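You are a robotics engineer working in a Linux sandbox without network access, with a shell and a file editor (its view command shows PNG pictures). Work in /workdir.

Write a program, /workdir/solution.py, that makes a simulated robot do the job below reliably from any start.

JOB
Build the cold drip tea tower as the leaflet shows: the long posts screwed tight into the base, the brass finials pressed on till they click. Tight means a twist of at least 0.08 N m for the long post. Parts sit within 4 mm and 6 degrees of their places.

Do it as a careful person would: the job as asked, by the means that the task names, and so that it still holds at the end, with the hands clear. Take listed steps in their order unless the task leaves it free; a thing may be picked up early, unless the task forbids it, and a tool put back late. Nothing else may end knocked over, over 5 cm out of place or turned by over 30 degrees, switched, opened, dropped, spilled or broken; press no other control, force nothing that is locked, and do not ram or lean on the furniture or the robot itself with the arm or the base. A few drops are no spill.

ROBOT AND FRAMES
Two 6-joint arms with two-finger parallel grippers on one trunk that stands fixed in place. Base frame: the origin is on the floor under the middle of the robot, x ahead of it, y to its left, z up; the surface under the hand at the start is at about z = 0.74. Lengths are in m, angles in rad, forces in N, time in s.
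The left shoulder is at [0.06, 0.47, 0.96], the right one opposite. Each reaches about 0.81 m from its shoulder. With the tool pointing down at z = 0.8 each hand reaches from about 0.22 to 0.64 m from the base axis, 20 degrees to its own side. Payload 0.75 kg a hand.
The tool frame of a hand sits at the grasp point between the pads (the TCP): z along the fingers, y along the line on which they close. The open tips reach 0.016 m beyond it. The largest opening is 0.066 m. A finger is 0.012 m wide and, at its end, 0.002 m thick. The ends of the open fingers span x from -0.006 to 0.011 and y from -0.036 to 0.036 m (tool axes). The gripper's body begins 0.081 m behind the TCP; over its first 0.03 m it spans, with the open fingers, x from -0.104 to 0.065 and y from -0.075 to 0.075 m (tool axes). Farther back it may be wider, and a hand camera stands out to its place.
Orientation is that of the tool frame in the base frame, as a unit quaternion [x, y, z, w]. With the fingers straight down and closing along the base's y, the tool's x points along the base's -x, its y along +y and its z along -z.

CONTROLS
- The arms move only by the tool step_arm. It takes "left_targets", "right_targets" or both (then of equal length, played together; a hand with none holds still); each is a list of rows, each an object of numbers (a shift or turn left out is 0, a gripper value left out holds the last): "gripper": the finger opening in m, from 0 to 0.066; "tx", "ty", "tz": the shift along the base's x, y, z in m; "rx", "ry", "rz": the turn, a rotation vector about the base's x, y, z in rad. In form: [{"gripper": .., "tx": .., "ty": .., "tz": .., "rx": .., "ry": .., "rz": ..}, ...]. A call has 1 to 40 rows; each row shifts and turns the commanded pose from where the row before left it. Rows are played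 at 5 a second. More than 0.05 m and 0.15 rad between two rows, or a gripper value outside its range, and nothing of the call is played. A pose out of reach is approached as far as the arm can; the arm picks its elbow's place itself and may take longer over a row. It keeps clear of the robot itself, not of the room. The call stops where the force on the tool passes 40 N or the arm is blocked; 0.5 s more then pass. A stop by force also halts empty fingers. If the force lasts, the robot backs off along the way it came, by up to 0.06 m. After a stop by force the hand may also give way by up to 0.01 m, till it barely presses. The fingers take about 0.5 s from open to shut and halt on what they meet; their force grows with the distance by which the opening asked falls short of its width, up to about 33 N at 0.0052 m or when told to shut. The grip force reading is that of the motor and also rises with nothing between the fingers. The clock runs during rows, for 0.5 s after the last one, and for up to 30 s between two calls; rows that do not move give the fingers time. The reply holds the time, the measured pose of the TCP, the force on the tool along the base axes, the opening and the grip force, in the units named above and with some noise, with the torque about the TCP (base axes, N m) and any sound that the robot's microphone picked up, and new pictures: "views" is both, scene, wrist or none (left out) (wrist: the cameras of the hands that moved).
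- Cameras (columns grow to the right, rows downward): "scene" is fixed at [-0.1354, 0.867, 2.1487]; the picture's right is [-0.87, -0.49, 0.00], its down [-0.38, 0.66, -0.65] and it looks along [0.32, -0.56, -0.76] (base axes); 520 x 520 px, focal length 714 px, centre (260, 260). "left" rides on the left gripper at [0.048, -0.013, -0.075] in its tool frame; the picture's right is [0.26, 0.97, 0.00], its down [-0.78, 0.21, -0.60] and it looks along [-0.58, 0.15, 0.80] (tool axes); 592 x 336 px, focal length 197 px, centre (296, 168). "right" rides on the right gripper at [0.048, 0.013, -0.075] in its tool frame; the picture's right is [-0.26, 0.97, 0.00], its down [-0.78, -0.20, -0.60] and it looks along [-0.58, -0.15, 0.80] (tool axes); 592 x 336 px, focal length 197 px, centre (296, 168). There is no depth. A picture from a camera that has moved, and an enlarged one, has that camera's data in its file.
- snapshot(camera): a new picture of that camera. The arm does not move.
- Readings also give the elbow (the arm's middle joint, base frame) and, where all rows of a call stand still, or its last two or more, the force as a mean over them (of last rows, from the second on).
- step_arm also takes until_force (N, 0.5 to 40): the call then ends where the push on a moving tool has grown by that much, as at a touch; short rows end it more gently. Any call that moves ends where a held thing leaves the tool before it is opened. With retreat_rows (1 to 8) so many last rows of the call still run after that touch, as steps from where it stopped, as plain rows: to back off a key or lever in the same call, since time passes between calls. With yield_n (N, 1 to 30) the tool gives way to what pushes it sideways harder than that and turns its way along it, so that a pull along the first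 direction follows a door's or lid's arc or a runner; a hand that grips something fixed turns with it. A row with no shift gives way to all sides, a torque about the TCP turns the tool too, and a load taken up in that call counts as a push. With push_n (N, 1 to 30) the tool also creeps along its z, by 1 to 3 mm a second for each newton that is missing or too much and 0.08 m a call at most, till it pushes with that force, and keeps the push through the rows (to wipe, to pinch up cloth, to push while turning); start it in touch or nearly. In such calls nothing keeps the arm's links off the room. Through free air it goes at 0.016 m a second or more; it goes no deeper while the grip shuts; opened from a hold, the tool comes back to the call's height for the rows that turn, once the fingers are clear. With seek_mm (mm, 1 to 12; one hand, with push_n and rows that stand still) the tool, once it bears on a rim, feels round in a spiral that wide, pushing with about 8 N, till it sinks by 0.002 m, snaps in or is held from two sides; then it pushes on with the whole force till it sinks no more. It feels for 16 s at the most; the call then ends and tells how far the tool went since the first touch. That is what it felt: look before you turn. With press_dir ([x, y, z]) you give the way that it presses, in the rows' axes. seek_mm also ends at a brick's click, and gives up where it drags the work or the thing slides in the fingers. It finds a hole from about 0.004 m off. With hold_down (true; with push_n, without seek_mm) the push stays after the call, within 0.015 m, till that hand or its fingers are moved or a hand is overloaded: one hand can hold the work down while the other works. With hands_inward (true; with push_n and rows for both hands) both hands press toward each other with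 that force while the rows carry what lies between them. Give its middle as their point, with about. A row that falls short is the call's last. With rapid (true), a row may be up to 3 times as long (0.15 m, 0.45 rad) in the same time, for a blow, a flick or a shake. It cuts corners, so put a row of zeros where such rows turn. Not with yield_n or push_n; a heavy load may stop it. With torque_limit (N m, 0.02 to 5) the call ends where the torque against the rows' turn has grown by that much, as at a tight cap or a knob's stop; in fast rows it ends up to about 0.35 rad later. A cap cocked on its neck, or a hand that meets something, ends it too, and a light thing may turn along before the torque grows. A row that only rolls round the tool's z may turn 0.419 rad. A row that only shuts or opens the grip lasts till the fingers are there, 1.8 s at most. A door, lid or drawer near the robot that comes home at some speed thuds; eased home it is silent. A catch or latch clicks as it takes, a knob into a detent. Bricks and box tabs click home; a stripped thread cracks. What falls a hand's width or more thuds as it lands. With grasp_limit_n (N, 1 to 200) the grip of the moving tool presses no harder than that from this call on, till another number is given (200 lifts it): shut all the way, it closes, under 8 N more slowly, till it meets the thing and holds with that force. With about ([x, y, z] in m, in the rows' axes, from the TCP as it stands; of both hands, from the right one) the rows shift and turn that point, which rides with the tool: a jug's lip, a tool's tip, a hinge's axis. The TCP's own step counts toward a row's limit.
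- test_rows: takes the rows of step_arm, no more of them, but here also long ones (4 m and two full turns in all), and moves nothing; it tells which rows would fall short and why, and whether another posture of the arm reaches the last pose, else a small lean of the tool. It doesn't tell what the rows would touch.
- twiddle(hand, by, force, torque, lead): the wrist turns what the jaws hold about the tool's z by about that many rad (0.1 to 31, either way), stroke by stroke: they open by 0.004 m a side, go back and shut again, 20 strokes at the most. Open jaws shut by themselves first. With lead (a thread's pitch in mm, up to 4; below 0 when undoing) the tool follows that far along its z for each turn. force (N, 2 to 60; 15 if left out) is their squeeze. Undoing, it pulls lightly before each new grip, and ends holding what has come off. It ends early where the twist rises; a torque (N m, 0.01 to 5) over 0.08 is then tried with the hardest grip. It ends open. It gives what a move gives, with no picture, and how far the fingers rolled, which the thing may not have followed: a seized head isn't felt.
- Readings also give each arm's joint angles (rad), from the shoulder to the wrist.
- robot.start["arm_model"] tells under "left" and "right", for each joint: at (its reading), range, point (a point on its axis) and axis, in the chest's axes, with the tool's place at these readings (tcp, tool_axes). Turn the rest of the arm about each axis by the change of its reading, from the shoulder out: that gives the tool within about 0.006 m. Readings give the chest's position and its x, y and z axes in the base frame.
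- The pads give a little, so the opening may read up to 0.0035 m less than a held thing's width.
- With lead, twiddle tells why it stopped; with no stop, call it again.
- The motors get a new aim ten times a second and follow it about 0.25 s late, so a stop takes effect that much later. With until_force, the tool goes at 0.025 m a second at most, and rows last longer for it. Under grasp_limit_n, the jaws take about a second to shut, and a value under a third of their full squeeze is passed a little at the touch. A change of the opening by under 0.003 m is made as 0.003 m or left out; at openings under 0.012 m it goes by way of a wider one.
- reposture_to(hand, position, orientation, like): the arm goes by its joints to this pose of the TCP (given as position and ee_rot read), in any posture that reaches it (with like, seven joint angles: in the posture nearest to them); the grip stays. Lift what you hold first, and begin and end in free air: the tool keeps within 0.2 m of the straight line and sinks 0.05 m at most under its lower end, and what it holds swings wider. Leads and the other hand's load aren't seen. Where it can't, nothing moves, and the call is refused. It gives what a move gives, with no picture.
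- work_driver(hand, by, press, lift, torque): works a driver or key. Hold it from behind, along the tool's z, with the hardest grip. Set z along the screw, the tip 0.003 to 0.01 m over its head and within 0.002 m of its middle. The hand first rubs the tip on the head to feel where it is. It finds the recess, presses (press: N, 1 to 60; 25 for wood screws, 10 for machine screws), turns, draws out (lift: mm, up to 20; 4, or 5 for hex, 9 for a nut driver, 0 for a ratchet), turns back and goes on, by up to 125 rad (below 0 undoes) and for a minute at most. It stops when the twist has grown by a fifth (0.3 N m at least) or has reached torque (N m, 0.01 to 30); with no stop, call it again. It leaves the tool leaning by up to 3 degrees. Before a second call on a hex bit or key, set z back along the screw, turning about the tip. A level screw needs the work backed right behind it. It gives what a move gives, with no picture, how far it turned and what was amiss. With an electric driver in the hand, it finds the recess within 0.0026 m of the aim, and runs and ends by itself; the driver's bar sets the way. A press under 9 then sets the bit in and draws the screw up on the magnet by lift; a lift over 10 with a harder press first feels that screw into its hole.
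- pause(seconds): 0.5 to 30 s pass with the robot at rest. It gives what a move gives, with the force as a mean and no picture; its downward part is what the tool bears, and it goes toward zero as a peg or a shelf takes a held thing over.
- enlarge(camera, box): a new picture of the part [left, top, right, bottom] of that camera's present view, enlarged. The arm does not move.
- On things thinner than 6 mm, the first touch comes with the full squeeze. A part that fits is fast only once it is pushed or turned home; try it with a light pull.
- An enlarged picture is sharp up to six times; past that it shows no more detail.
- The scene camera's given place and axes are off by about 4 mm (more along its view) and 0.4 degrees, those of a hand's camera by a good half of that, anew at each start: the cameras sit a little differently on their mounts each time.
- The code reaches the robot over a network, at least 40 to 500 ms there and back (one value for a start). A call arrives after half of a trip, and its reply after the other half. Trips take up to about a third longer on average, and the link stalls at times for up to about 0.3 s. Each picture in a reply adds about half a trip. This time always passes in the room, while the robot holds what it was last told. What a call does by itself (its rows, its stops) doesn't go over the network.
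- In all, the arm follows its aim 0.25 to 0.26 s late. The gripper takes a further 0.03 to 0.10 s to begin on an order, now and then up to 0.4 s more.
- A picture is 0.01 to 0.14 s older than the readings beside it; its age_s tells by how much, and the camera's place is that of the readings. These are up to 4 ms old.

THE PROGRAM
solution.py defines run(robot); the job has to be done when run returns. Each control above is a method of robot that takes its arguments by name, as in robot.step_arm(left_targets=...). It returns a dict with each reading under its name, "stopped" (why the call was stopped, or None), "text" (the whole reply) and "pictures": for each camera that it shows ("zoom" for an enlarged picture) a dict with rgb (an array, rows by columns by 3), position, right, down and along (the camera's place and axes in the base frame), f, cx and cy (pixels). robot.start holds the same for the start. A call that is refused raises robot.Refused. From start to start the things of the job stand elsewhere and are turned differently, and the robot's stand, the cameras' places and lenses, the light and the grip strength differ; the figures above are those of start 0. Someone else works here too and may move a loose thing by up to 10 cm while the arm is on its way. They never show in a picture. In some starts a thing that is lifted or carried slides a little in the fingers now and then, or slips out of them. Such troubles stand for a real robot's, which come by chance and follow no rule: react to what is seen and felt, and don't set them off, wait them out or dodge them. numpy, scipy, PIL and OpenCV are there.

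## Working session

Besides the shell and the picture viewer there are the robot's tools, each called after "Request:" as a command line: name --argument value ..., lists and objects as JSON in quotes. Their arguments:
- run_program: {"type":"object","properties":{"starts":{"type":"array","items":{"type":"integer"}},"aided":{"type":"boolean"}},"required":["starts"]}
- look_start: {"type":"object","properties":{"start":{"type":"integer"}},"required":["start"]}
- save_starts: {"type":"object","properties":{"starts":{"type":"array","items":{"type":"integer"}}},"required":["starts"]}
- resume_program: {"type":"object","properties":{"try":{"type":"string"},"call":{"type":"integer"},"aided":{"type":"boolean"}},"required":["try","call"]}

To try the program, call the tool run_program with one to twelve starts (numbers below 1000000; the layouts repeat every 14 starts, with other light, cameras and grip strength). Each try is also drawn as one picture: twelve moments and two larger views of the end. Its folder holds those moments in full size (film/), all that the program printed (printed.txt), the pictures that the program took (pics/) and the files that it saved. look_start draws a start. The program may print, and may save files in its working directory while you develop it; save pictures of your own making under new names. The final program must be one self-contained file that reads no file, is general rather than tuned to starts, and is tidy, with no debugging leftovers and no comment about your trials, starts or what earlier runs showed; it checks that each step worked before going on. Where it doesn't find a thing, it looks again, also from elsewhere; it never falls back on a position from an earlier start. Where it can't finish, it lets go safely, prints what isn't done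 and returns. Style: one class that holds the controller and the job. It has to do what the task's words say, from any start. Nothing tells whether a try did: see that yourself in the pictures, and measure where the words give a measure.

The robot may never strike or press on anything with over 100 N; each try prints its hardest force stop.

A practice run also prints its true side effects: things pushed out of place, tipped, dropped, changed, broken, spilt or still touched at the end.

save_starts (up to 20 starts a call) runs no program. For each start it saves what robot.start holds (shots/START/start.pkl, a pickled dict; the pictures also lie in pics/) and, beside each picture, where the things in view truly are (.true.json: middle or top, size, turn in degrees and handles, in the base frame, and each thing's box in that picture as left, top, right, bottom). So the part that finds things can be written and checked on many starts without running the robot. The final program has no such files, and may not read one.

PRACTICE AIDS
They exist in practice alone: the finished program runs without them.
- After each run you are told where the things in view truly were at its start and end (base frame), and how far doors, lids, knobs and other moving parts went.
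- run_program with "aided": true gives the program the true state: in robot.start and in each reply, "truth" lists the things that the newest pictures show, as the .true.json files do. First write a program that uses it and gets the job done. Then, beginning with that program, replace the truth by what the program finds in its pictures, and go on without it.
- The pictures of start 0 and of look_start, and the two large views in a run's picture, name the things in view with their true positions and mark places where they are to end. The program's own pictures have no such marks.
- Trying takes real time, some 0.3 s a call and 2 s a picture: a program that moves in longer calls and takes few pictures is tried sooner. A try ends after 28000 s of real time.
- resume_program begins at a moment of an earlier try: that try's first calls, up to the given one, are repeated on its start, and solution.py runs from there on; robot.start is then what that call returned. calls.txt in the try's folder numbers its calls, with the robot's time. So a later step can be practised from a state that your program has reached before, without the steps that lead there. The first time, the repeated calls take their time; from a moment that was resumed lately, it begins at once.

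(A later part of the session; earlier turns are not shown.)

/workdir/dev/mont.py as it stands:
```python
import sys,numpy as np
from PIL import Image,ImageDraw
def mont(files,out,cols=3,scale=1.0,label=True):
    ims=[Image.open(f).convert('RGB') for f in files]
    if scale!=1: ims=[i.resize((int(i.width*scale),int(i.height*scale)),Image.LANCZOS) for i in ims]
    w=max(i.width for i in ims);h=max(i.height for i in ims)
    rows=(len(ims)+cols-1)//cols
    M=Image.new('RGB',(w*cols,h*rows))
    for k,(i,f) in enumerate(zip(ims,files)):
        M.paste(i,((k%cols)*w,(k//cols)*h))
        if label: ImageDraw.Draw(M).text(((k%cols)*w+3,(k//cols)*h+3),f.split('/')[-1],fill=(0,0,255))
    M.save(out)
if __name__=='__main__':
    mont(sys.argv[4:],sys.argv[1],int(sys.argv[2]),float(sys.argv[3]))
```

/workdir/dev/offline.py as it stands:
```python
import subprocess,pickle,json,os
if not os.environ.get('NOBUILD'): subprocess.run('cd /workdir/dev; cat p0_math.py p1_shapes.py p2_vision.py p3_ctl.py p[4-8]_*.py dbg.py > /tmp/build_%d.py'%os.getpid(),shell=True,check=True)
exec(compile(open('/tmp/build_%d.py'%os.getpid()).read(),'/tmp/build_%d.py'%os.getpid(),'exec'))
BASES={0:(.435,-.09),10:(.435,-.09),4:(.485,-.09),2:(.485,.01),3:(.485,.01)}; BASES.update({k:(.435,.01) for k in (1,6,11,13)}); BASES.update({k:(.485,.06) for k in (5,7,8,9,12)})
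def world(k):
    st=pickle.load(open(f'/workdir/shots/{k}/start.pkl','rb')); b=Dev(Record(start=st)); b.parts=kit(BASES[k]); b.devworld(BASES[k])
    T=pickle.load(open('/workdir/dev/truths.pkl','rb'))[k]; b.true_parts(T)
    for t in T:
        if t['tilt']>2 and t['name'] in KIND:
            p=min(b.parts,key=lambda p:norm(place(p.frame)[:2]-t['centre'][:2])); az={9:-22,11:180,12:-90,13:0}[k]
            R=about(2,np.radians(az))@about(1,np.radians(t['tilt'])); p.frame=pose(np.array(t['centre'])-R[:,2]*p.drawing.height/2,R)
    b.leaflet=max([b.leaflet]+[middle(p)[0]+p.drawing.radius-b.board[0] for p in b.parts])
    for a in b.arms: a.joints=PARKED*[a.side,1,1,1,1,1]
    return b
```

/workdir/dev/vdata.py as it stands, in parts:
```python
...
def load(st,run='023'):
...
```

```bash
cd /workdir; cut -c1-150 runs/025_start12/log.txt | sed -n '/plan flask/,$p' | grep -v "^  \[.*has an" | sed 's/ F \[.*\] w/ w/; s/  */ /g' | head -230
```

```text
== plan flask : flask [ 483. -359.8 748. ] right cost 5.2 tilt 0.42>0.64 cpu 3.3 t1324 [ 348.2 -104. 750. ]
 594 t1338 flask 90 0.99 [ -3. -5.3 -0.6 -20.2 13.5 7.4] w59.8
 596 t1341 flask 90 1.00 [ 0.2 0.1 0.3 0. -0.7 -0.5] w59.8
 598 t1346 flask 90 1.00 [-0.6 -0.5 -0.6 -5.8 0.8 -2. ] w59.8
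== plan flask : flask [ 349.6 -113.9 750.7] left cost 1.5 tilt 0.40>0.40 cpu 1.0 t1434 final
 630 t1444 flask 90 0.96 [ 0.2 -1.1 -0.6 -1.4 3. 0. ] w60.0
 634 t1450 flask 90 0.91 [-0.3 -0.2 0.2 -0.5 1.5 -0.1] w60.0
 638 t1458 flask 90 0.91 [ 0. -0.6 -0.5 -9.3 0.9 -3. ] w60.0
 646 t1475 flask 93 0.74 [ 3.2 3.1 -166.5 5.5 9.6 -0. ] w45.6
 649 t1482 flask 81 0.81 [ 0.6 -1.3 -13.5 0. -9.7 0. ] w45.6
 652 t1486 flask 79 0.77 [ 0.1 -1. -7.1 2.3 -6.2 0. ] w45.6
 655 t1490 flask 78 0.79 [ 0.2 -1.3 -5. -1.6 -6.6 0. ] w45.6
 658 t1493 flask 76 0.76 [-0.6 -0.2 -1.4 4. -2. 0. ] w45.6
 659 t1497 flask 76 0.76 [-0.4] w45.6
 663 t1501 flask 146 0.86 [-0.2 -0.5 0.1 -4. -5.8 0. ] w59.5
 truth flask [([0.48, 0.057, 0.813], 74.0, 0, [0.768, 0.858])] est mid [482.2 53.3 812.9] z0 767.9 lean [ 5.8 -4. ]
 truth base [([0.479, 0.057, 0.761], -91.0, 0, [0.75, 0.772])] est mid [481.8 53. 760.8] z0 749.8 lean [1.8 1.1]
CKPT 665 flask True cpu 171 wall 2799 t 1500.7
== plan shelf : shelf [394.1 261.3 761.5] left cost 1.5 tilt 0.08>0.08 cpu 2.2 t1501 final
 670 t1515 shelf 127 0.91 [-1.4 0.9 0.1 -1.3 5.2 -0.4] w60.0
 672 t1518 shelf 124 0.93 [-0.3 -0.1 0.4 0.4 0.5 -0.1] w60.0
 676 t1526 shelf 124 0.93 [-0.5 -0.1 0.4 -4.1 -8.5 -3.7] w65.5
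 685 t1555 shelf 195 0.75 [ -1.7 1.1 -24.5 -2.6 -3. 0.8] w53.5
 688 t1558 shelf 200 0.77 [ 0.1 0.8 -18. -3.8 -11.8 -0.7] w53.5
 691 t1561 shelf 199 0.78 [ -1.1 -1.3 -11.5 -9.7 -4.4 -1.7] w53.5
 694 t1564 shelf 200 0.82 [-0.9 0.3 -4.6 -4.5 -6.7 0.8] w53.5
 695 t1568 shelf 200 0.82 [17.6] w53.5
 696 t1570 shelf 200 0.82 [0.3] w53.5
 700 t1574 shelf 263 0.74 [ 0.2 0.2 0.2 -1.6 -1.5 -7.6] w65.5
 truth shelf [([0.479, 0.056, 0.898], 150.0, 0, [0.893, 0.903])] est mid [481.4 53.3 897.8] z0 892.8 lean [ 1.5 -1.6]
 truth base [([0.479, 0.057, 0.761], -91.0, 0, [0.75, 0.772])] est mid [481.5 53.5 760.9] z0 749.9 lean [1.8 1.1]
CKPT 702 shelf True cpu 177 wall 2874 t 1574.3
== plan glass : glass [ 396.8 -225.8 749.9] right cost 1.1 tilt 0.80>0.80 cpu 1.1 t1574 final
 708 t1596 glass 184 0.71 [-2.4 0.1 0. -1.9 3.8 0.1] w66.0
 712 t1602 glass 181 0.56 [ 0.4 -0. 0. 0.1 -1.5 0.6] w66.0
 716 t1609 glass 181 0.56 [ 0.8 -0.5 -0.3 10.1 -6. -9.6] w66.0
 726 t1638 glass 301 0.49 [ 1.9 0.9 -23. 8.4 -15.3 0. ] w52.6
 729 t1641 glass 322 0.53 [ 1.3 2.7 -12. 18.3 -3.2 0. ] w52.6
 732 t1644 glass 337 0.54 [ 0.8 0. -4.1 8. -3.6 0. ] w52.6
 733 t1647 glass 337 0.54 [24.2] w52.6
 734 t1650 glass 337 0.54 [0.1] w52.6
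 738 t1654 glass 384 0.82 [-1.6 -0.2 0. 2. -3.4 0. ] w65.5
 truth glass [([0.481, 0.057, 0.909], 2.0, 0, [0.873, 0.945])] est mid [483.5 53. 909. ] z0 873.0 lean [3.4 2. ]
 truth base [([0.479, 0.057, 0.761], -91.0, 0, [0.75, 0.772])] est mid [481.6 53.2 760.9] z0 749.9 lean [1.8 1.1]
CKPT 740 glass True cpu 182 wall 2950 t 1654.5
== plan short post : short post [ 522.3 -234.5 749.6] right cost 0.7 tilt 0.88>0.88 cpu 8.1 t1654 final
 745 t1677 short post 127 0.90 [ 0.9 -0.2 0.6 3.7 -3.3 0.1] w34.3
 748 t1681 short post 130 0.94 [-1.7 0.3 0.1 -2.1 0.8 -1.1] w34.3
 750 t1686 short post 130 0.94 [ 0.3 0.7 -0.1 -10.8 -1.1 -7. ] w34.3
 758 t1705 short post 156 0.90 [ 0.5 1.1 -22.7 3.5 -10.3 0. ] w16.3
 761 t1708 short post 151 0.89 [ 0.4 -0.2 -14.5 -0.9 -8.8 0. ] w16.3
 764 t1711 short post 151 0.89 [ 0.2 0.1 -10.2 4.2 -3.3 0. ] w16.3
 767 t1714 short post 146 0.86 [-0.2 -0.2 -5.5 1.2 -0.8 0. ] w16.3
 768 t1718 short post 146 0.86 [7.5] w16.3
 769 t1720 short post 146 0.86 [-0.5] w16.3
 773 t1724 short post 244 0.92 [ 0.6 0.3 0.3 1.4 -6.6 0. ] w35.3
 truth short post [([0.544, 0.056, 0.956], -34.0, 0, [0.903, 1.008])] est mid [547.4 51.6 955.2] z0 902.7 lean [6.6 1.4]
 truth base [([0.479, 0.057, 0.761], -91.0, 0, [0.75, 0.772])] est mid [481.7 52.9 760.9] z0 749.9 lean [1.8 1.1]
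CKPT 775 short post True cpu 193 wall 3025 t 1723.9
== plan short post : short post [ 522.5 -164.3 749.8] right cost 0.6 tilt 0.80>0.80 cpu 4.0 t1724 final
 780 t1740 short post 128 0.93 [-1.9 0.7 0.4 0.8 2.2 -0.5] w35.3
 783 t1744 short post 127 0.83 [ 0.6 0.8 0.1 1.4 -0.9 -1. ] w35.3
 785 t1749 short post 127 0.83 [-0.3 0.6 0.1 7.4 11.4 -3.1] w35.3
 795 t1776 short post 136 0.83 [ 0.9 0.8 -24.1 -11.1 -16.9 0. ] w15.8
 798 t1779 short post 136 0.86 [ -0.3 0.2 -17. -11.4 -1.9 0. ] w15.6
 801 t1782 short post 135 0.89 [ -0.4 -0.2 -13.4 -10. 0.4 0. ] w15.6
 804 t1786 short post 128 0.86 [ 0. 0.5 -6.2 -4.7 3.3 0. ] w15.6
 805 t1789 short post 128 0.86 [8.2] w15.6
 806 t1791 short post 128 0.86 [0.4] w15.6
 810 t1795 short post 246 0.91 [ 0.2 0.1 -0.1 2. -0.3 0. ] w34.8
 truth short post [([0.446, 0.114, 0.956], -93.0, 0, [0.903, 1.008])] est mid [449.1 110.3 955.6] z0 903.1 lean [0.3 2. ]
 truth base [([0.479, 0.057, 0.761], -91.0, 0, [0.75, 0.772])] est mid [481.6 52.7 760.9] z0 749.9 lean [1.8 1.1]
CKPT 812 short post True cpu 200 wall 3117 t 1795.1
== plan short post : short post [522.7 -94.3 749.8] right cost 0.4 tilt 0.80>0.80 cpu 0.7 t1795 final
 817 t1808 short post 128 0.91 [-1.9 0.9 -0.2 1.5 1.7 -0.9] w34.8
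 819 t1811 short post 126 0.84 [ 1. 1.7 0.7 1.4 -2. -1.1] w34.8
 821 t1816 short post 126 0.84 [-0.3 0.3 0. 4.5 8.4 -0.8] w34.8
 829 t1833 short post 160 0.85 [ 1. 0.7 -24.8 -6.1 -4.3 0. ] w15.1
 832 t1837 short post 151 0.81 [ 1.5 1.8 -13.9 -4.5 -3.1 0. ] w15.1
 835 t1840 short post 151 0.86 [-2.2 0.7 -7.5 -9.8 8.1 0. ] w15.1
 838 t1843 short post 149 0.77 [ -0.5 0.5 -5.2 -12.3 1.9 0. ] w15.1
 839 t1847 short post 149 0.77 [8.6] w15.1
 840 t1849 short post 149 0.77 [-0.6] w15.1
 844 t1853 short post 248 0.90 [ 0.4 -0.2 -0.2 1.2 -1.9 0. ] w35.3
 truth short post [([0.445, 0.0, 0.956], -80.0, 0, [0.903, 1.008])] est mid [448.2 -2.9 955.7] z0 903.2 lean [1.9 1.2]
 truth base [([0.479, 0.057, 0.761], -91.0, 0, [0.75, 0.772])] est mid [482.3 53.5 760.9] z0 749.9 lean [1.8 1.1]
CKPT 846 short post True cpu 204 wall 3196 t 1852.7
== plan shelf : shelf [574.5 360.4 761.2] left cost 1.7 tilt 0.40>0.40 cpu 0.8 t1853 final
 851 t1867 shelf 115 0.79 [-1.5 0.2 0.4 1.6 1.8 -2.2] w35.3
 853 t1870 shelf 102 0.81 [ 0.1 0. 0.5 0.9 -0.1 -0.6] w35.3
 857 t1877 shelf 102 0.81 [-0.4 0.7 -0.7 -3.3 -6.7 4.4] w65.5
 867 t1903 shelf 156 0.90 [ -2.8 6.6 -28.2 -6.1 -2. 83.9] w53.8
 870 t1907 shelf 172 0.88 [ 1. 0.4 -14.6 -4.1 -6.7 0.2] w53.8
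 873 t1910 shelf 168 0.85 [-0.3 -1.2 -7.8 -9.2 3.2 -2.3] w53.8
 876 t1913 shelf 168 0.83 [ 0.8 0.2 -4.8 -3.6 2.9 3. ] w53.8
 877 t1916 shelf 168 0.83 [15.9] w53.8
 878 t1919 shelf 168 0.83 [0.9] w53.8
 882 t1923 shelf 215 0.82 [ 0.3 0.7 0. 2. -1.3 -0.1] w65.8
 truth shelf [([0.478, 0.056, 0.993], -91.0, 0, [0.988, 0.998])] est mid [481.9 52. 993. ] z0 988.0 lean [1.3 2. ]
 truth base [([0.479, 0.057, 0.761], -91.0, 0, [0.75, 0.772])] est mid [482.3 52.6 760.9] z0 749.9 lean [1.8 1.1]
CKPT 884 shelf True cpu 209 wall 3300 t 1922.7
== plan finial : finial [668.5 203.1 749.6] left cost 0.9 tilt 0.80>0.80 cpu 2.6 t1923 final
 889 t1939 finial 40 0.85 [ 0.3 -0.7 -0.5 0. 0.1 -0. ] w35.3
 891 t1942 finial 39 0.90 [ 0.2 -0. 0.4 0. 0.1 -0. ] w35.3
 895 t1949 finial 39 0.90 [ 0.5 0.2 0.6 -8.7 -28.9 8.1] w36.7
 903 t1968 finial 38 0.87 [ 0.1 -0.5 -23.4 -17.4 11.4 0. ] w21.6
 906 t1971 finial 40 0.90 [ 0. -0.7 -14.3 -13.2 25.3 0. ] w21.6
 909 t1974 finial 41 0.95 [ 0.9 -0.2 -10.6 -15.4 22.6 0. ] w21.6
 912 t1977 finial 41 0.98 [ -1.1 0.1 -6.7 -11. 24.1 0. ] w21.6
 915 t1980 finial 41 0.98 [-0.7 0.6 -6.5 -9. 19. 0. ] w21.6
 916 t1984 finial 41 0.98 [1.2] w21.6
 917 t1986 finial 41 0.98 [1.2] w21.6
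 918 t1987 finial 41 0.98 [ 5. -0.5 0.6 -0.4 7.3 -2.6 -1.1] w21.6
 [919 step_arm] None ['heard: snap']
 919 t1989 finial 41 0.98 [10. -2.4 1.5 -1.2 14.7 1.9 -4.6] w21.6
 920 t1990 finial 41 0.98 [15. -2.9 2. -1.1 18.1 6.1 -4.3] w21.6
 921 t1992 finial 41 0.98 [ 20. -2.6 1.8 -1.4 39.4 11.5 -13. ] w21.6
 922 t1994 finial 41 0.98 [ 24. -1.8 1.6 -1.8 45.9 10.2 -10.7] w21.6
 923 t1995 finial 41 0.98 [ 28. -1.3 2.5 -2.2 56.3 12.6 -14.8] w21.6
 924 t1997 finial 41 0.98 [ 32. 0.3 4.6 -9.6 72.2 21.1 -13.7] w20.2
 929 t2002 finial 78 0.79 [ 0.6 0.4 0.1 1. 9.7 -0. ] w37.0
 933 t2009 finial 43 0.70 [ 2.5 -0.3 -0.6 -0.3 0. -0.7] w35.3
 935 t2012 finial 41 0.78 [-1.1 0.2 0.7 0.6 -0.3 1.7] w35.3
 938 t2018 finial 41 0.78 [-0.1 -0.1 0.6 0.8 2.8 -1.8] w37.0
 940 t2021 finial 41 0.78 [ 5. -0.3 1.4 0.1 -3.4 10.4 4.6] w21.4
 941 t2023 finial 41 0.78 [ 10. -0.5 2.8 0.1 -13.7 26.4 10.9] w21.4
 942 t2024 finial 41 0.78 [ 15. -2.7 1.9 -0.3 -29.6 50.5 25. ] w21.4
 943 t2026 finial 41 0.78 [ 20. -3.2 1.6 -0.6 -38.3 71.8 30.6] w21.4
 944 t2028 finial 41 0.78 [ 24. -3. 0.7 -0.7 -42.9 80.5 33.7] w21.4
 945 t2029 finial 41 0.78 [ 28. -2.6 0.7 -0.8 -44.1 91.9 29.2] w21.4
 946 t2031 finial 41 0.78 [ 32. -2.6 1.1 -1.3 -41.7 99.2 31.2] w21.4
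 950 t2037 finial 34 0.74 [-0.1 1.3 0.6 3.9 14.1 -0. ] w37.2
 truth finial [([0.544, 0.056, 1.011], 15.0, 0, [0.998, 1.024])] est mid [ 548.5 51.3 1010.4] z0 997.4 lean [-14.1 3.9]
 truth base [([0.479, 0.057, 0.761], -91.0, 0, [0.75, 0.772])] est mid [482.9 53.1 760.9] z0 749.9 lean [1.8 1.1]
CKPT 952 finial True cpu 215 wall 3474 t 2036.6
== plan finial : finial [508. 243.8 749.1] left cost 0.3 tilt 0.24>0.24 cpu 1.3 t2037 final
 957 t2048 finial 37 0.95 [-1.1 0. -0.6 -1.5 -0.9 -0. ] w35.3
 960 t2052 finial 39 0.92 [ 0.3 -0.1 0.1 -1.3 -0.4 -0.2] w35.3
 965 t2062 finial 39 0.92 [-1.5 0.3 -0.8 -2.9 6.5 0.9] w37.2
 971 t2072 finial 34 0.94 [ -0.3 2.1 -24.4 -12.9 -3.2 0. ] w21.6
 974 t2075 finial 35 0.94 [ 0.4 0.1 -19.3 3.7 2.4 -0. ] w21.6
 977 t2078 finial 29 0.97 [ -0.3 -1.1 -14. 11. 22.3 -0. ] w21.6
 980 t2081 finial 26 0.96 [-0.7 -1.8 -6.9 0.7 7.1 -0. ] w21.6
 983 t2084 finial 24 0.96 [ 0.2 -0.7 -1.6 13.7 11.3 -0. ] w21.6
 984 t2087 finial 24 0.96 [5.5] w21.6
 985 t2089 finial 24 0.96 [1.1] w21.6
 986 t2090 finial 24 0.96 [ 5. -1.2 0.2 -0.3 0.6 6.6 -3. ] w21.6
 987 t2092 finial 24 0.96 [10. -1.6 0.5 -0.6 2.8 14.7 -2.7] w21.6
 [988 step_arm] None ['heard: snap']
 988 t2093 finial 24 0.96 [15. -1. 0.5 -1.5 5.2 19.4 -3.6] w21.6
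 989 t2095 finial 24 0.96 [20. -1. 0.6 -1.5 4.7 21.5 -4.3] w21.6
 990 t2097 finial 24 0.96 [24. -1.4 0.2 -1.9 4.6 27.3 -4.2] w21.6
 991 t2098 finial 24 0.96 [28. -1.7 0.3 -2. 3.8 32. -4.2] w21.6
 992 t2100 finial 24 0.96 [32. -0.5 0.9 -9.3 17.1 42.3 -5.5] w19.4
 997 t2106 finial 46 0.89 [-0.3 0.3 0.2 7.1 14.3 -0. ] w37.4
 1001 t2113 finial 39 0.85 [ 1. -0.5 -0.6 0.5 -0.3 2.7] w35.3
 1003 t2115 finial 31 0.97 [-0.3 0.2 0.5 0.5 -0.5 2.7] w35.3
 1007 t2123 finial 31 0.97 [-0.7 0.9 0.1 -5.4 -9.4 -5.2] w37.4
 1009 t2126 finial 31 0.97 [ 5. -0.2 1. -0.2 -5.1 9.6 7.1] w21.6
 1010 t2127 finial 31 0.97 [ 10. -2.2 1.1 -0.1 -15.7 33.3 13.7] w21.6
 1011 t2129 finial 31 0.97 [ 15. -3.7 -0.2 -0.7 -27.8 48.8 18.3] w21.6
 1012 t2131 finial 31 0.97 [ 20. -4.1 -0.3 -2.2 -27.6 59.8 17.5] w21.4
 1013 t2132 finial 31 0.97 [ 24. -1.4 2.7 -6.5 -20.2 75.7 22.4] w20.2
 1014 t2134 finial 31 0.97 [ 28. -0.4 2.9 -6.9 -34.9 85.4 29.8] w20.4
 1015 t2136 finial 31 0.97 [ 32. 0.4 2.8 -7. -45.1 92.4 36.5] w20.4
 1019 t2141 finial 30 0.87 [-1. 0.2 0.9 2.7 18.1 -0. ] w37.0
 truth finial [([0.446, 0.114, 1.011], -79.0, 0, [0.998, 1.024])] est mid [ 450.7 110.6 1010.1] z0 997.1 lean [-18.1 2.7]
 truth base [([0.478, 0.057, 0.761], -90.0, 0, [0.75, 0.772])] est mid [482.5 52.9 760.9] z0 749.9 lean [1.8 1.1]
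CKPT 1021 finial True cpu 219 wall 3630 t 2141.2
== plan finial : finial [569.9 185.5 748.9] left cost 0.7 tilt 0.56>0.56 cpu 0.3 t2141 final
 1026 t2151 finial 39 0.95 [-0.5 -1. -0.7 0.1 -0.2 -0. ] w35.3
 1029 t2155 finial 39 0.92 [ 0.2 -0.2 0. 0. -0.2 -0. ] w35.3
 1033 t2163 finial 39 0.92 [ 2.6 -0.7 2.1 -10.3 -16.6 6. ] w37.0
 1043 t2188 finial 31 0.84 [ 2.8 -1.5 -27.3 -28.2 -35. 0. ] w21.6
 1046 t2191 finial 34 0.79 [ 0.8 -0.3 -16.4 18.8 28.9 -0. ] w21.6
 1049 t2194 finial 33 0.82 [ -3.4 -0. -10.1 3.8 8.7 -0. ] w21.6
 1052 t2197 finial 34 0.85 [-0.3 -0.6 -3.9 -7.1 -3.8 0. ] w21.6
 1053 t2200 finial 34 0.85 [6.2] w21.6
 1054 t2202 finial 34 0.85 [1.8] w21.6
 1055 t2203 finial 34 0.85 [ 5. -1. 0.1 -0. -2.6 7.8 0.8] w21.6
 1056 t2205 finial 34 0.85 [10. -2.2 1.3 -0.1 2.6 14.7 0.7] w21.6
 [1057 step_arm] None ['heard: snap']
 1057 t2206 finial 34 0.85 [15. -1.9 1.8 -1.1 8.3 15.9 1.3] w21.6
 1058 t2208 finial 34 0.85 [20. -1.5 1.2 -1.2 11.1 29.1 -1.1] w21.6
 1059 t2210 finial 34 0.85 [24. -1.6 1.5 -4.8 21.2 32.8 -5. ] w19.9
 1060 t2211 finial 34 0.85 [28. -1.5 1.5 -4.9 21.5 33.9 -4.5] w19.9
 1061 t2213 finial 34 0.85 [32. -1.3 1.4 -4.7 21.2 32.6 -4.8] w19.9
 1066 t2218 finial 79 0.85 [ 0.5 1.2 -0.3 14.5 12.6 -0. ] w37.0
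 1070 t2224 finial 39 0.74 [ 0.5 0.1 -0.5 0.2 -0.7 3.7] w35.3
 1073 t2228 finial 39 0.82 [ 0.5 -0.1 0. 0.2 -0.4 2.7] w35.3
 1078 t2237 finial 39 0.82 [ -0.4 0.6 -0.2 2. 0.8 -11.1] w37.0
 1080 t2240 finial 39 0.82 [ 5. -0.1 0.9 0. 2.6 10.5 3.6] w21.6
 1081 t2242 finial 39 0.82 [10. -0.3 1.1 -0. 2.6 15.8 3.9] w21.6
 1082 t2243 finial 39 0.82 [15. -1.7 1.4 -0.2 2.7 27.2 5.2] w21.6
 1083 t2245 finial 39 0.82 [20. -2.9 1.1 -0.3 6.6 41.2 6.2] w21.6
 1084 t2246 finial 39 0.82 [24. -3.3 1. -0.6 4.6 45.7 3.7] w21.6
 1085 t2248 finial 39 0.82 [28. -1.6 2.1 -6.2 20.2 51.9 1.4] w19.7
 1086 t2250 finial 39 0.82 [32. -1.4 1.9 -6.2 16.5 54.9 -0.9] w19.7
 1090 t2255 finial 26 0.58 [-0.3 1.2 4.8 16.1 -5.3 0. ] w37.4
 truth finial [([0.445, -0.001, 1.011], 95.0, 0, [0.998, 1.024])] est mid [ 449.4 -4.9 1006.2] z0 993.2 lean [ 5.3 16.1]
 truth base [([0.478, 0.057, 0.761], -91.0, 0, [0.75, 0.772])] est mid [482.9 52.5 761. ] z0 750.0 lean [1.8 1.1]
CKPT 1092 finial True cpu 222 wall 3808 t 2255.4
== plan globe : globe [ 607. -322.2 749.8] right cost 2.8 tilt 1.29>1.29 cpu 0.3 t2255 final
 1097 t2271 globe 44 0.36 [-0.7 -0.6 1.2 0.3 0.7 -0. ] w66.0
!! SETBACK 1097 t2271 globe the globe is not where it was
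== plan globe : globe [ 605.6 -322.5 749.5] right cost 2.8 tilt 1.29>1.29 cpu 0.4 t2308 final
 1116 t2317 globe 44 0.34 [ 1.3 -1. 1.7 -1.3 1. -0.4] w66.0
!! SETBACK 1116 t2317 globe the globe is not where it was
== plan globe : globe [ 605.2 -322.1 749.7] right cost 2.8 tilt 1.29>1.29 cpu 0.3 t2343 final
 1132 t2353 globe 44 0.34 [ 1.8 -1.2 1.5 -0.7 1.2 -0.3] w66.0
!! SETBACK 1132 t2353 globe the globe is not where it was
== plan globe : globe [ 605.2 -322.2 749.7] right cost 2.8 tilt 1.29>1.29 cpu 0.3 t2379 final
 1148 t2391 globe 44 0.32 [ 0.9 -0.6 1.3 -0.7 1. -0.3] w66.0
!! SETBACK 1148 t2391 globe the globe is not where it was
== plan globe : globe [ 605.3 -322.2 749.7] right cost 2.8 tilt 1.29>1.29 cpu 0.3 t2418 final
 1164 t2432 globe 44 0.23 [-6. 6.4 -0.1 0.1 0.2 -0. ] w66.0
!! SETBACK 1164 t2432 globe the globe is not where it was
== plan globe : globe [ 605.3 -322.1 749.8] right cost 2.8 tilt 1.29>1.29 cpu 0.3 t2459 final
 1180 t2472 globe 44 0.41 [ 0.8 -0.3 1.2 1.3 0.4 0.1] w66.0
!! SETBACK 1180 t2472 globe the globe is not where it was
Traceback (most recent call last):
 File "solution.py", line 1939, in advance
 try: super().advance(step)
 ~~~~~~~~~~~~~~~^^^^^^
 File "solution.py", line 1548, in advance
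 self.take(self.plan(step))
 ~~~~~~~~~^^^^^^^^^^^^^^^^^
 File "solution.py", line 1216, in take
 self.seize(grasp)
 ~~~~~~~~~~^^^^^^^
```

```bash
cd /workdir; python3 - <<'E'
import pickle
C=pickle.load(open('runs/025_start12/calls.pkl','rb')); r=C[918][2]; print([k for k in r]); print(r['text'][-300:])
E
ls runs/025_start12/pics | tail -80 | tr '\n' ' ' | cut -c1-1500; python3 dev/mont.py /tmp/m.png 3 1 runs/025_start12/d1097* runs/025_start12/d1164*  runs/025_start12/d0726* runs/025_start12/d0732* runs/025_start12/d0738* 
```

```text
['stopped', 'text', 't', 'left_position', 'left_ee_rot', 'left_contact_force', 'left_torque', 'left_width', 'left_finger_force', 'left_joint angles', 'left_elbow', 'right_position', 'right_ee_rot', 'right_contact_force', 'right_torque', 'right_width', 'right_finger_force', 'right_joint angles', 'right_elbow', "left joints allow a turn about the tool's z of", 'chest position', 'chest axes', 'heard']
ght_joint angles: [0.641, 0.351, 0.0, 1.325, 0.702, 0.661, -2.059]
right_elbow: [0.188, -0.375, 1.2208]
left joints allow a turn about the tool's z of: [2.793, -3.142]
chest position: [-0.0002, -0.0002, 0.9601]
chest axes: [[1.0, 0.0, 0.0002], [0.0, 1.0, 0.0001], [-0.0002, -0.0001, 1.0]]
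heard: snap
889_zoom.json 889_zoom.png 890_zoom.json 890_zoom.png 892_zoom.json 892_zoom.png 893_zoom.json 893_zoom.png 898_zoom.json 898_zoom.png 899_zoom.json 899_zoom.png 900_scene.json 900_scene.png 901_scene.json 901_scene.png 902_zoom.json 902_zoom.png 906_zoom.json 906_zoom.png 908_zoom.json 908_zoom.png 921_zoom.json 921_zoom.png 922_zoom.json 922_zoom.png 924_zoom.json 924_zoom.png 925_zoom.json 925_zoom.png 927_zoom.json 927_zoom.png 928_zoom.json 928_zoom.png 930_zoom.json 930_zoom.png 931_zoom.json 931_zoom.png 936_zoom.json 936_zoom.png 937_zoom.json 937_zoom.png 938_scene.json 938_scene.png 939_scene.json 939_scene.png 940_zoom.json 940_zoom.png 944_zoom.json 944_zoom.png 946_zoom.json 946_zoom.png 957_zoom.json 957_zoom.png 958_zoom.json 958_zoom.png 960_zoom.json 960_zoom.png 961_zoom.json 961_zoom.png 963_zoom.json 963_zoom.png 964_zoom.json 964_zoom.png 966_zoom.json 966_zoom.png 967_zoom.json 967_zoom.png 969_zoom.json 969_zoom.png 970_zoom.json 970_zoom.png 983_zoom.json 983_zoom.png 984_zoom.json 984_zoom.png 988_zoom.json 988_zoom.png 990_zoom.json 990_zoom.png Traceback (most recent call last):
  File "/workdir/dev/mont.py", line 14, in <module>
    mont(sys.argv[4:],sys.argv[1],int(sys.argv[2]),float(sys.argv[3]))
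    ~~~~^^^^^^^^^^^^^^^^^^^^^^^^^^^^^^^^^^^^^^^^^^^^^^^^^^^^^^^^^^^^^^
  File "/workdir/dev/mont.py", line 4, in mont
    ims=[Image.open(f).convert('RGB') for f in files]
         ~~~~~~~~~~^^^
    fp = builtins.open(filename, "rb")
FileNotFoundError: [Errno 2] No such file or directory: 'runs/025_start12/d0726*'
```

View /tmp/m.png

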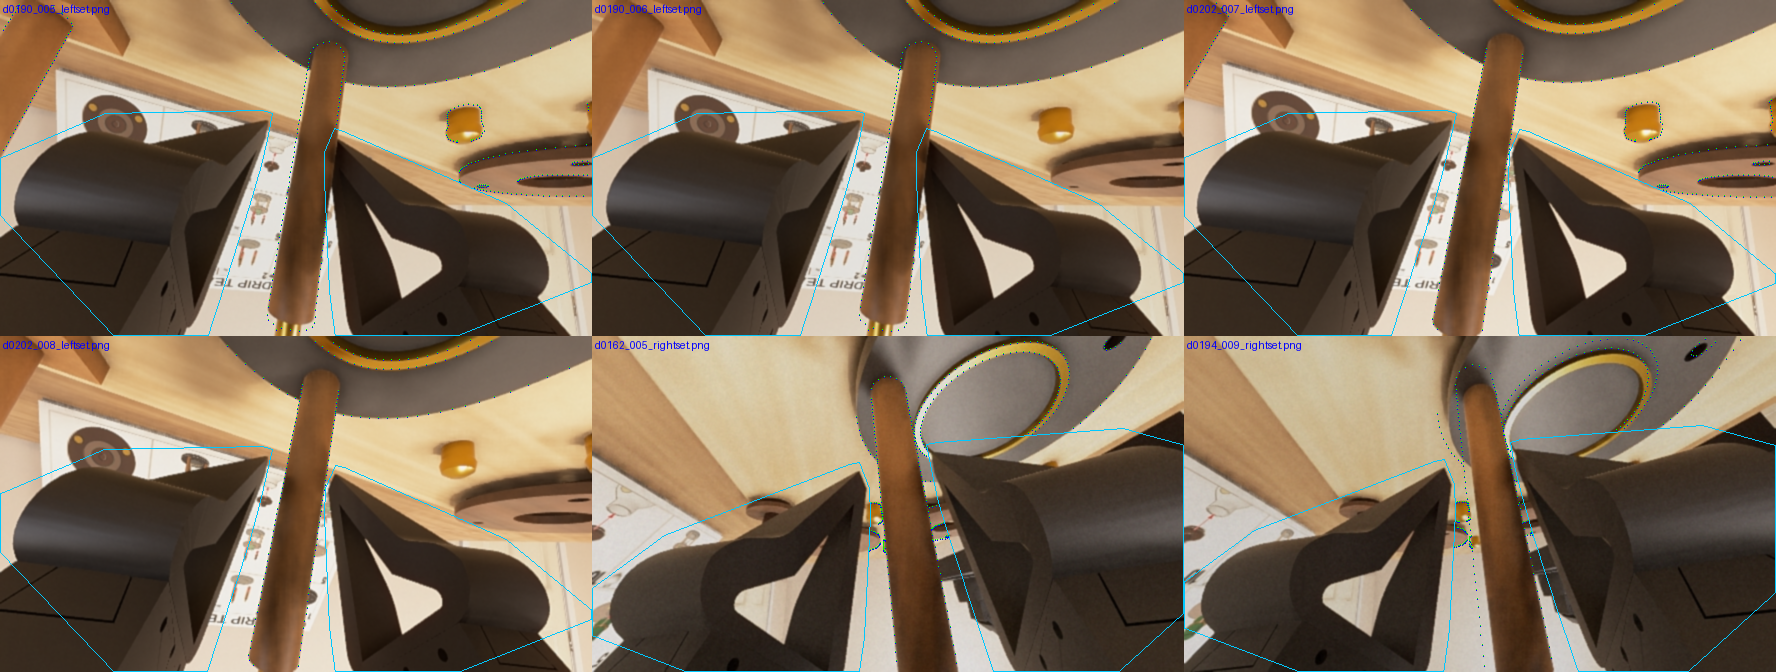

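```bash
cd /workdir; python3 dev/mont.py /tmp/m.png 3 1 runs/025_start12/d1097* runs/025_start12/d1164* runs/025_start12/d0732* runs/025_start12/d0915*; ls runs/025_start12/pics | sort -n | tail -40 | grep png | tr '\n' ' '
```

```text
1195_zoom.png 1196_zoom.png 1197_zoom.png 1198_zoom.png 1202_right.png 1206_zoom.png 1209_zoom.png 1212_zoom.png 1213_zoom.png 1214_zoom.png 1215_zoom.png 1218_right.png 1222_zoom.png 1225_zoom.png 1228_zoom.png 1229_zoom.png 1230_zoom.png 1231_zoom.png 1234_right.png 1238_zoom.png 
```

View /tmp/m.png

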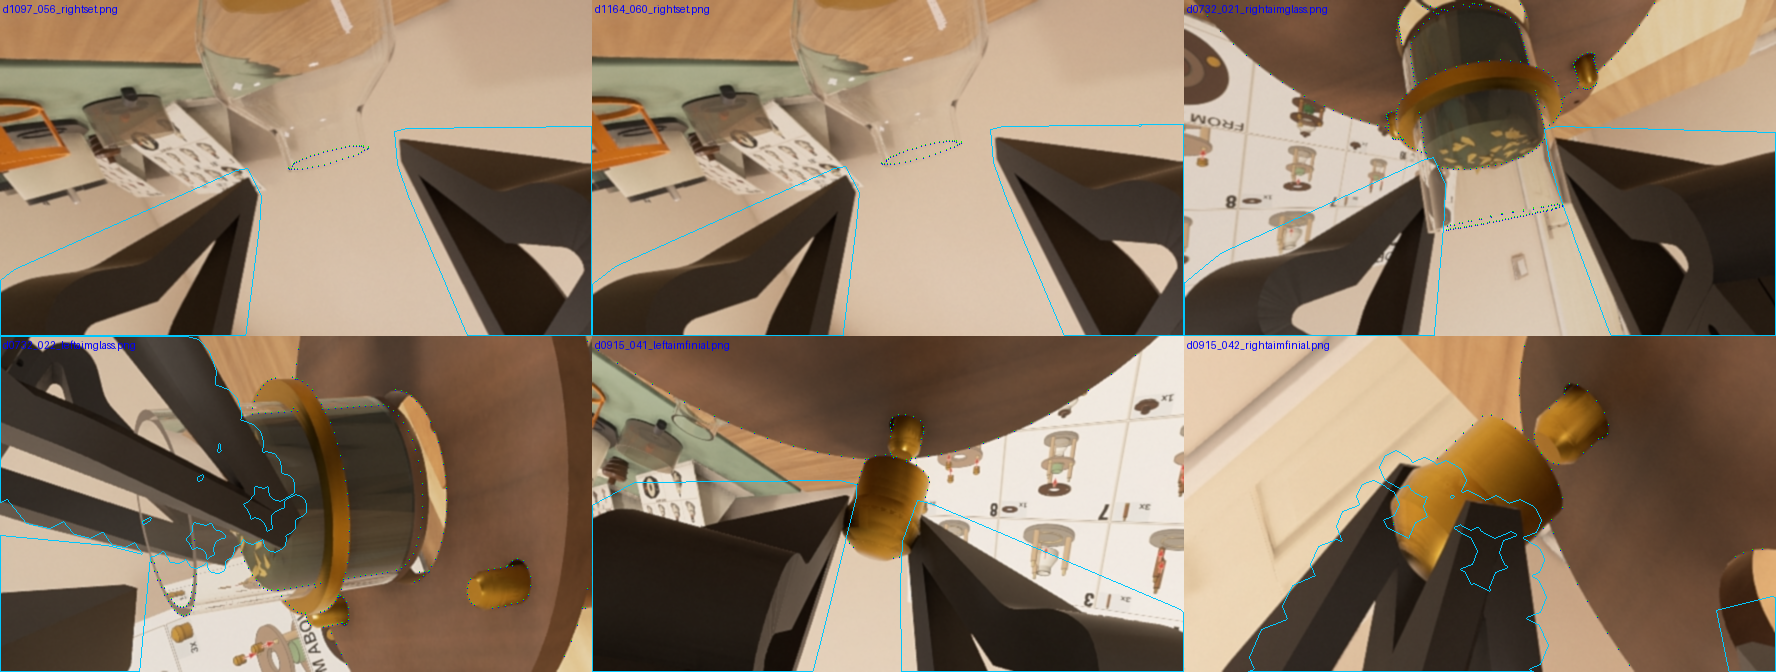

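```bash
cd /workdir; P=runs/025_start12/pics; ls $P | grep png | sort -n | awk -F_ '$1>1140' | tr '\n' ' '; python3 dev/mont.py /tmp/m.png 3 1 $P/1195_zoom.png $P/1202_right.png $P/1206_zoom.png $P/1209_zoom.png $P/1234_right.png $P/1238_zoom.png; cat dev/t_crop.py dev/vdata.py
```

```text
1146_zoom.png 1148_scene.png 1149_scene.png 1150_zoom.png 1154_zoom.png 1157_zoom.png 1163_zoom.png 1164_zoom.png 1165_zoom.png 1166_zoom.png 1169_right.png 1173_zoom.png 1176_zoom.png 1179_zoom.png 1180_zoom.png 1181_zoom.png 1182_zoom.png 1185_right.png 1189_zoom.png 1192_zoom.png 1195_zoom.png 1196_zoom.png 1197_zoom.png 1198_zoom.png 1202_right.png 1206_zoom.png 1209_zoom.png 1212_zoom.png 1213_zoom.png 1214_zoom.png 1215_zoom.png 1218_right.png 1222_zoom.png 1225_zoom.png 1228_zoom.png 1229_zoom.png 1230_zoom.png 1231_zoom.png 1234_right.png 1238_zoom.png __name__='x'; exec(open('/workdir/dev/t_shape.py').read())
kind=sys.argv[1]; ims=[]
for st in sys.argv[2:]:
    b,scene,views=pickle.load(open(f'/tmp/tru{st}.pkl','rb'))
    for p in b.parts+b.fixtures: p.drawing=DRAWINGS[p.kind]
    p=[p for p in b.parts if p.kind==kind][0]; print(st,place(p.frame))
    for v in [scene]+views:
        u,d=project(v,middle(p)); 
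        if not in_sight(v,np.array([middle(p),top(p),place(p.frame)])).all(): continue
        h=int(.085*v.f/d); u=u.astype(int); el=np.degrees(np.arcsin(unit(place(v.camera.frame)-middle(p))[2]))
        if h<28: continue
        im=np.pad(v.rgb,((400,400),(400,400),(0,0)))[u[1]+400-h:u[1]+400+h,u[0]+400-h:u[0]+400+h].clip(0,255).astype(np.uint8)
        im=cv2.resize(im,(300,300),interpolation=cv2.INTER_CUBIC); cv2.putText(im,'%s %s el%.0f'%(st,v.tag,el),(5,20),0,.6,(255,0,0),2)
        for x in project(v,outline(v,p,hiders(v,p,b.parts)).points)[0]: cv2.circle(im,tuple(((x-u+h)*150/h).astype(int).tolist()),0,(0,0,255),-1)
        ims.append(im)
ims=(ims+[ims[0]*0]*24)[:min(24,(len(ims)+5)//6*6)]
Image.fromarray(np.vstack([np.hstack(ims[k:k+6]) for k in range(0,len(ims),6)])).save('/tmp/m.png')
exec(open('/workdir/dev/offline.py').read())
import sys,glob
def load(st,run='023'):
    V=pickle.load(open(f'/workdir/runs/{run}_start{st}/V.pkl','rb')); b=Dev(Record(start=V['start'])); views=[]
    W=V['views'][0]['pic']; big=cv2.resize(W['rgb'],None,fx=2,fy=2,interpolation=cv2.INTER_LINEAR)
    def mk(v,pic):
        for a,q,w in zip(b.arms,v['joints'],v['widths']): a.joints=q; a.width=w; a.frame=true_frame(a,q)
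        cam=b.scene if v['name']=='scene' else b.camera_of(b.left if v['name']=='left' else b.right)
        view=make_view(pic,cam); b.mask_robot(view); view.tag=v['tag']; return view
    for v in V['views'][1:9]:
        p=v['pic']; s=2*W['f']/p['f']; M=np.array([[s,0,2*W['cx']-s*p['cx']+.5*s-.5],[0,s,2*W['cy']-s*p['cy']+.5*s-.5]])
        cv2.warpAffine(cv2.GaussianBlur(p['rgb'],(0,0),.5),M,big.shape[1::-1],dst=big,borderMode=cv2.BORDER_TRANSPARENT)
    scene=mk(V['views'][0],dict(W,rgb=big,f=2*W['f'],cx=2*W['cx'],cy=2*W['cy']))
    b.T=[t for t in V['truth'] if t['name'] in KIND]
    return b,scene,[mk(v,v['pic']) for v in V['views'][9:]]
def err(b,kind,frame):
    m=place(frame)+frame[:3,2]*DRAWINGS[kind].height/2; T=[np.array(t['centre']) for t in b.T if KIND[t['name']]==kind]
    return min((m-t for t in T),key=norm)*1e3 if T else m*1e3
def report(b,kind,found): print('  %-10s'%kind,' | '.join('%.2f c%.2f m%.2f n%d e%.0f'%(f[0],f[2],f[3],f[4],norm(err(b,kind,f[1]))) for f in found))
```

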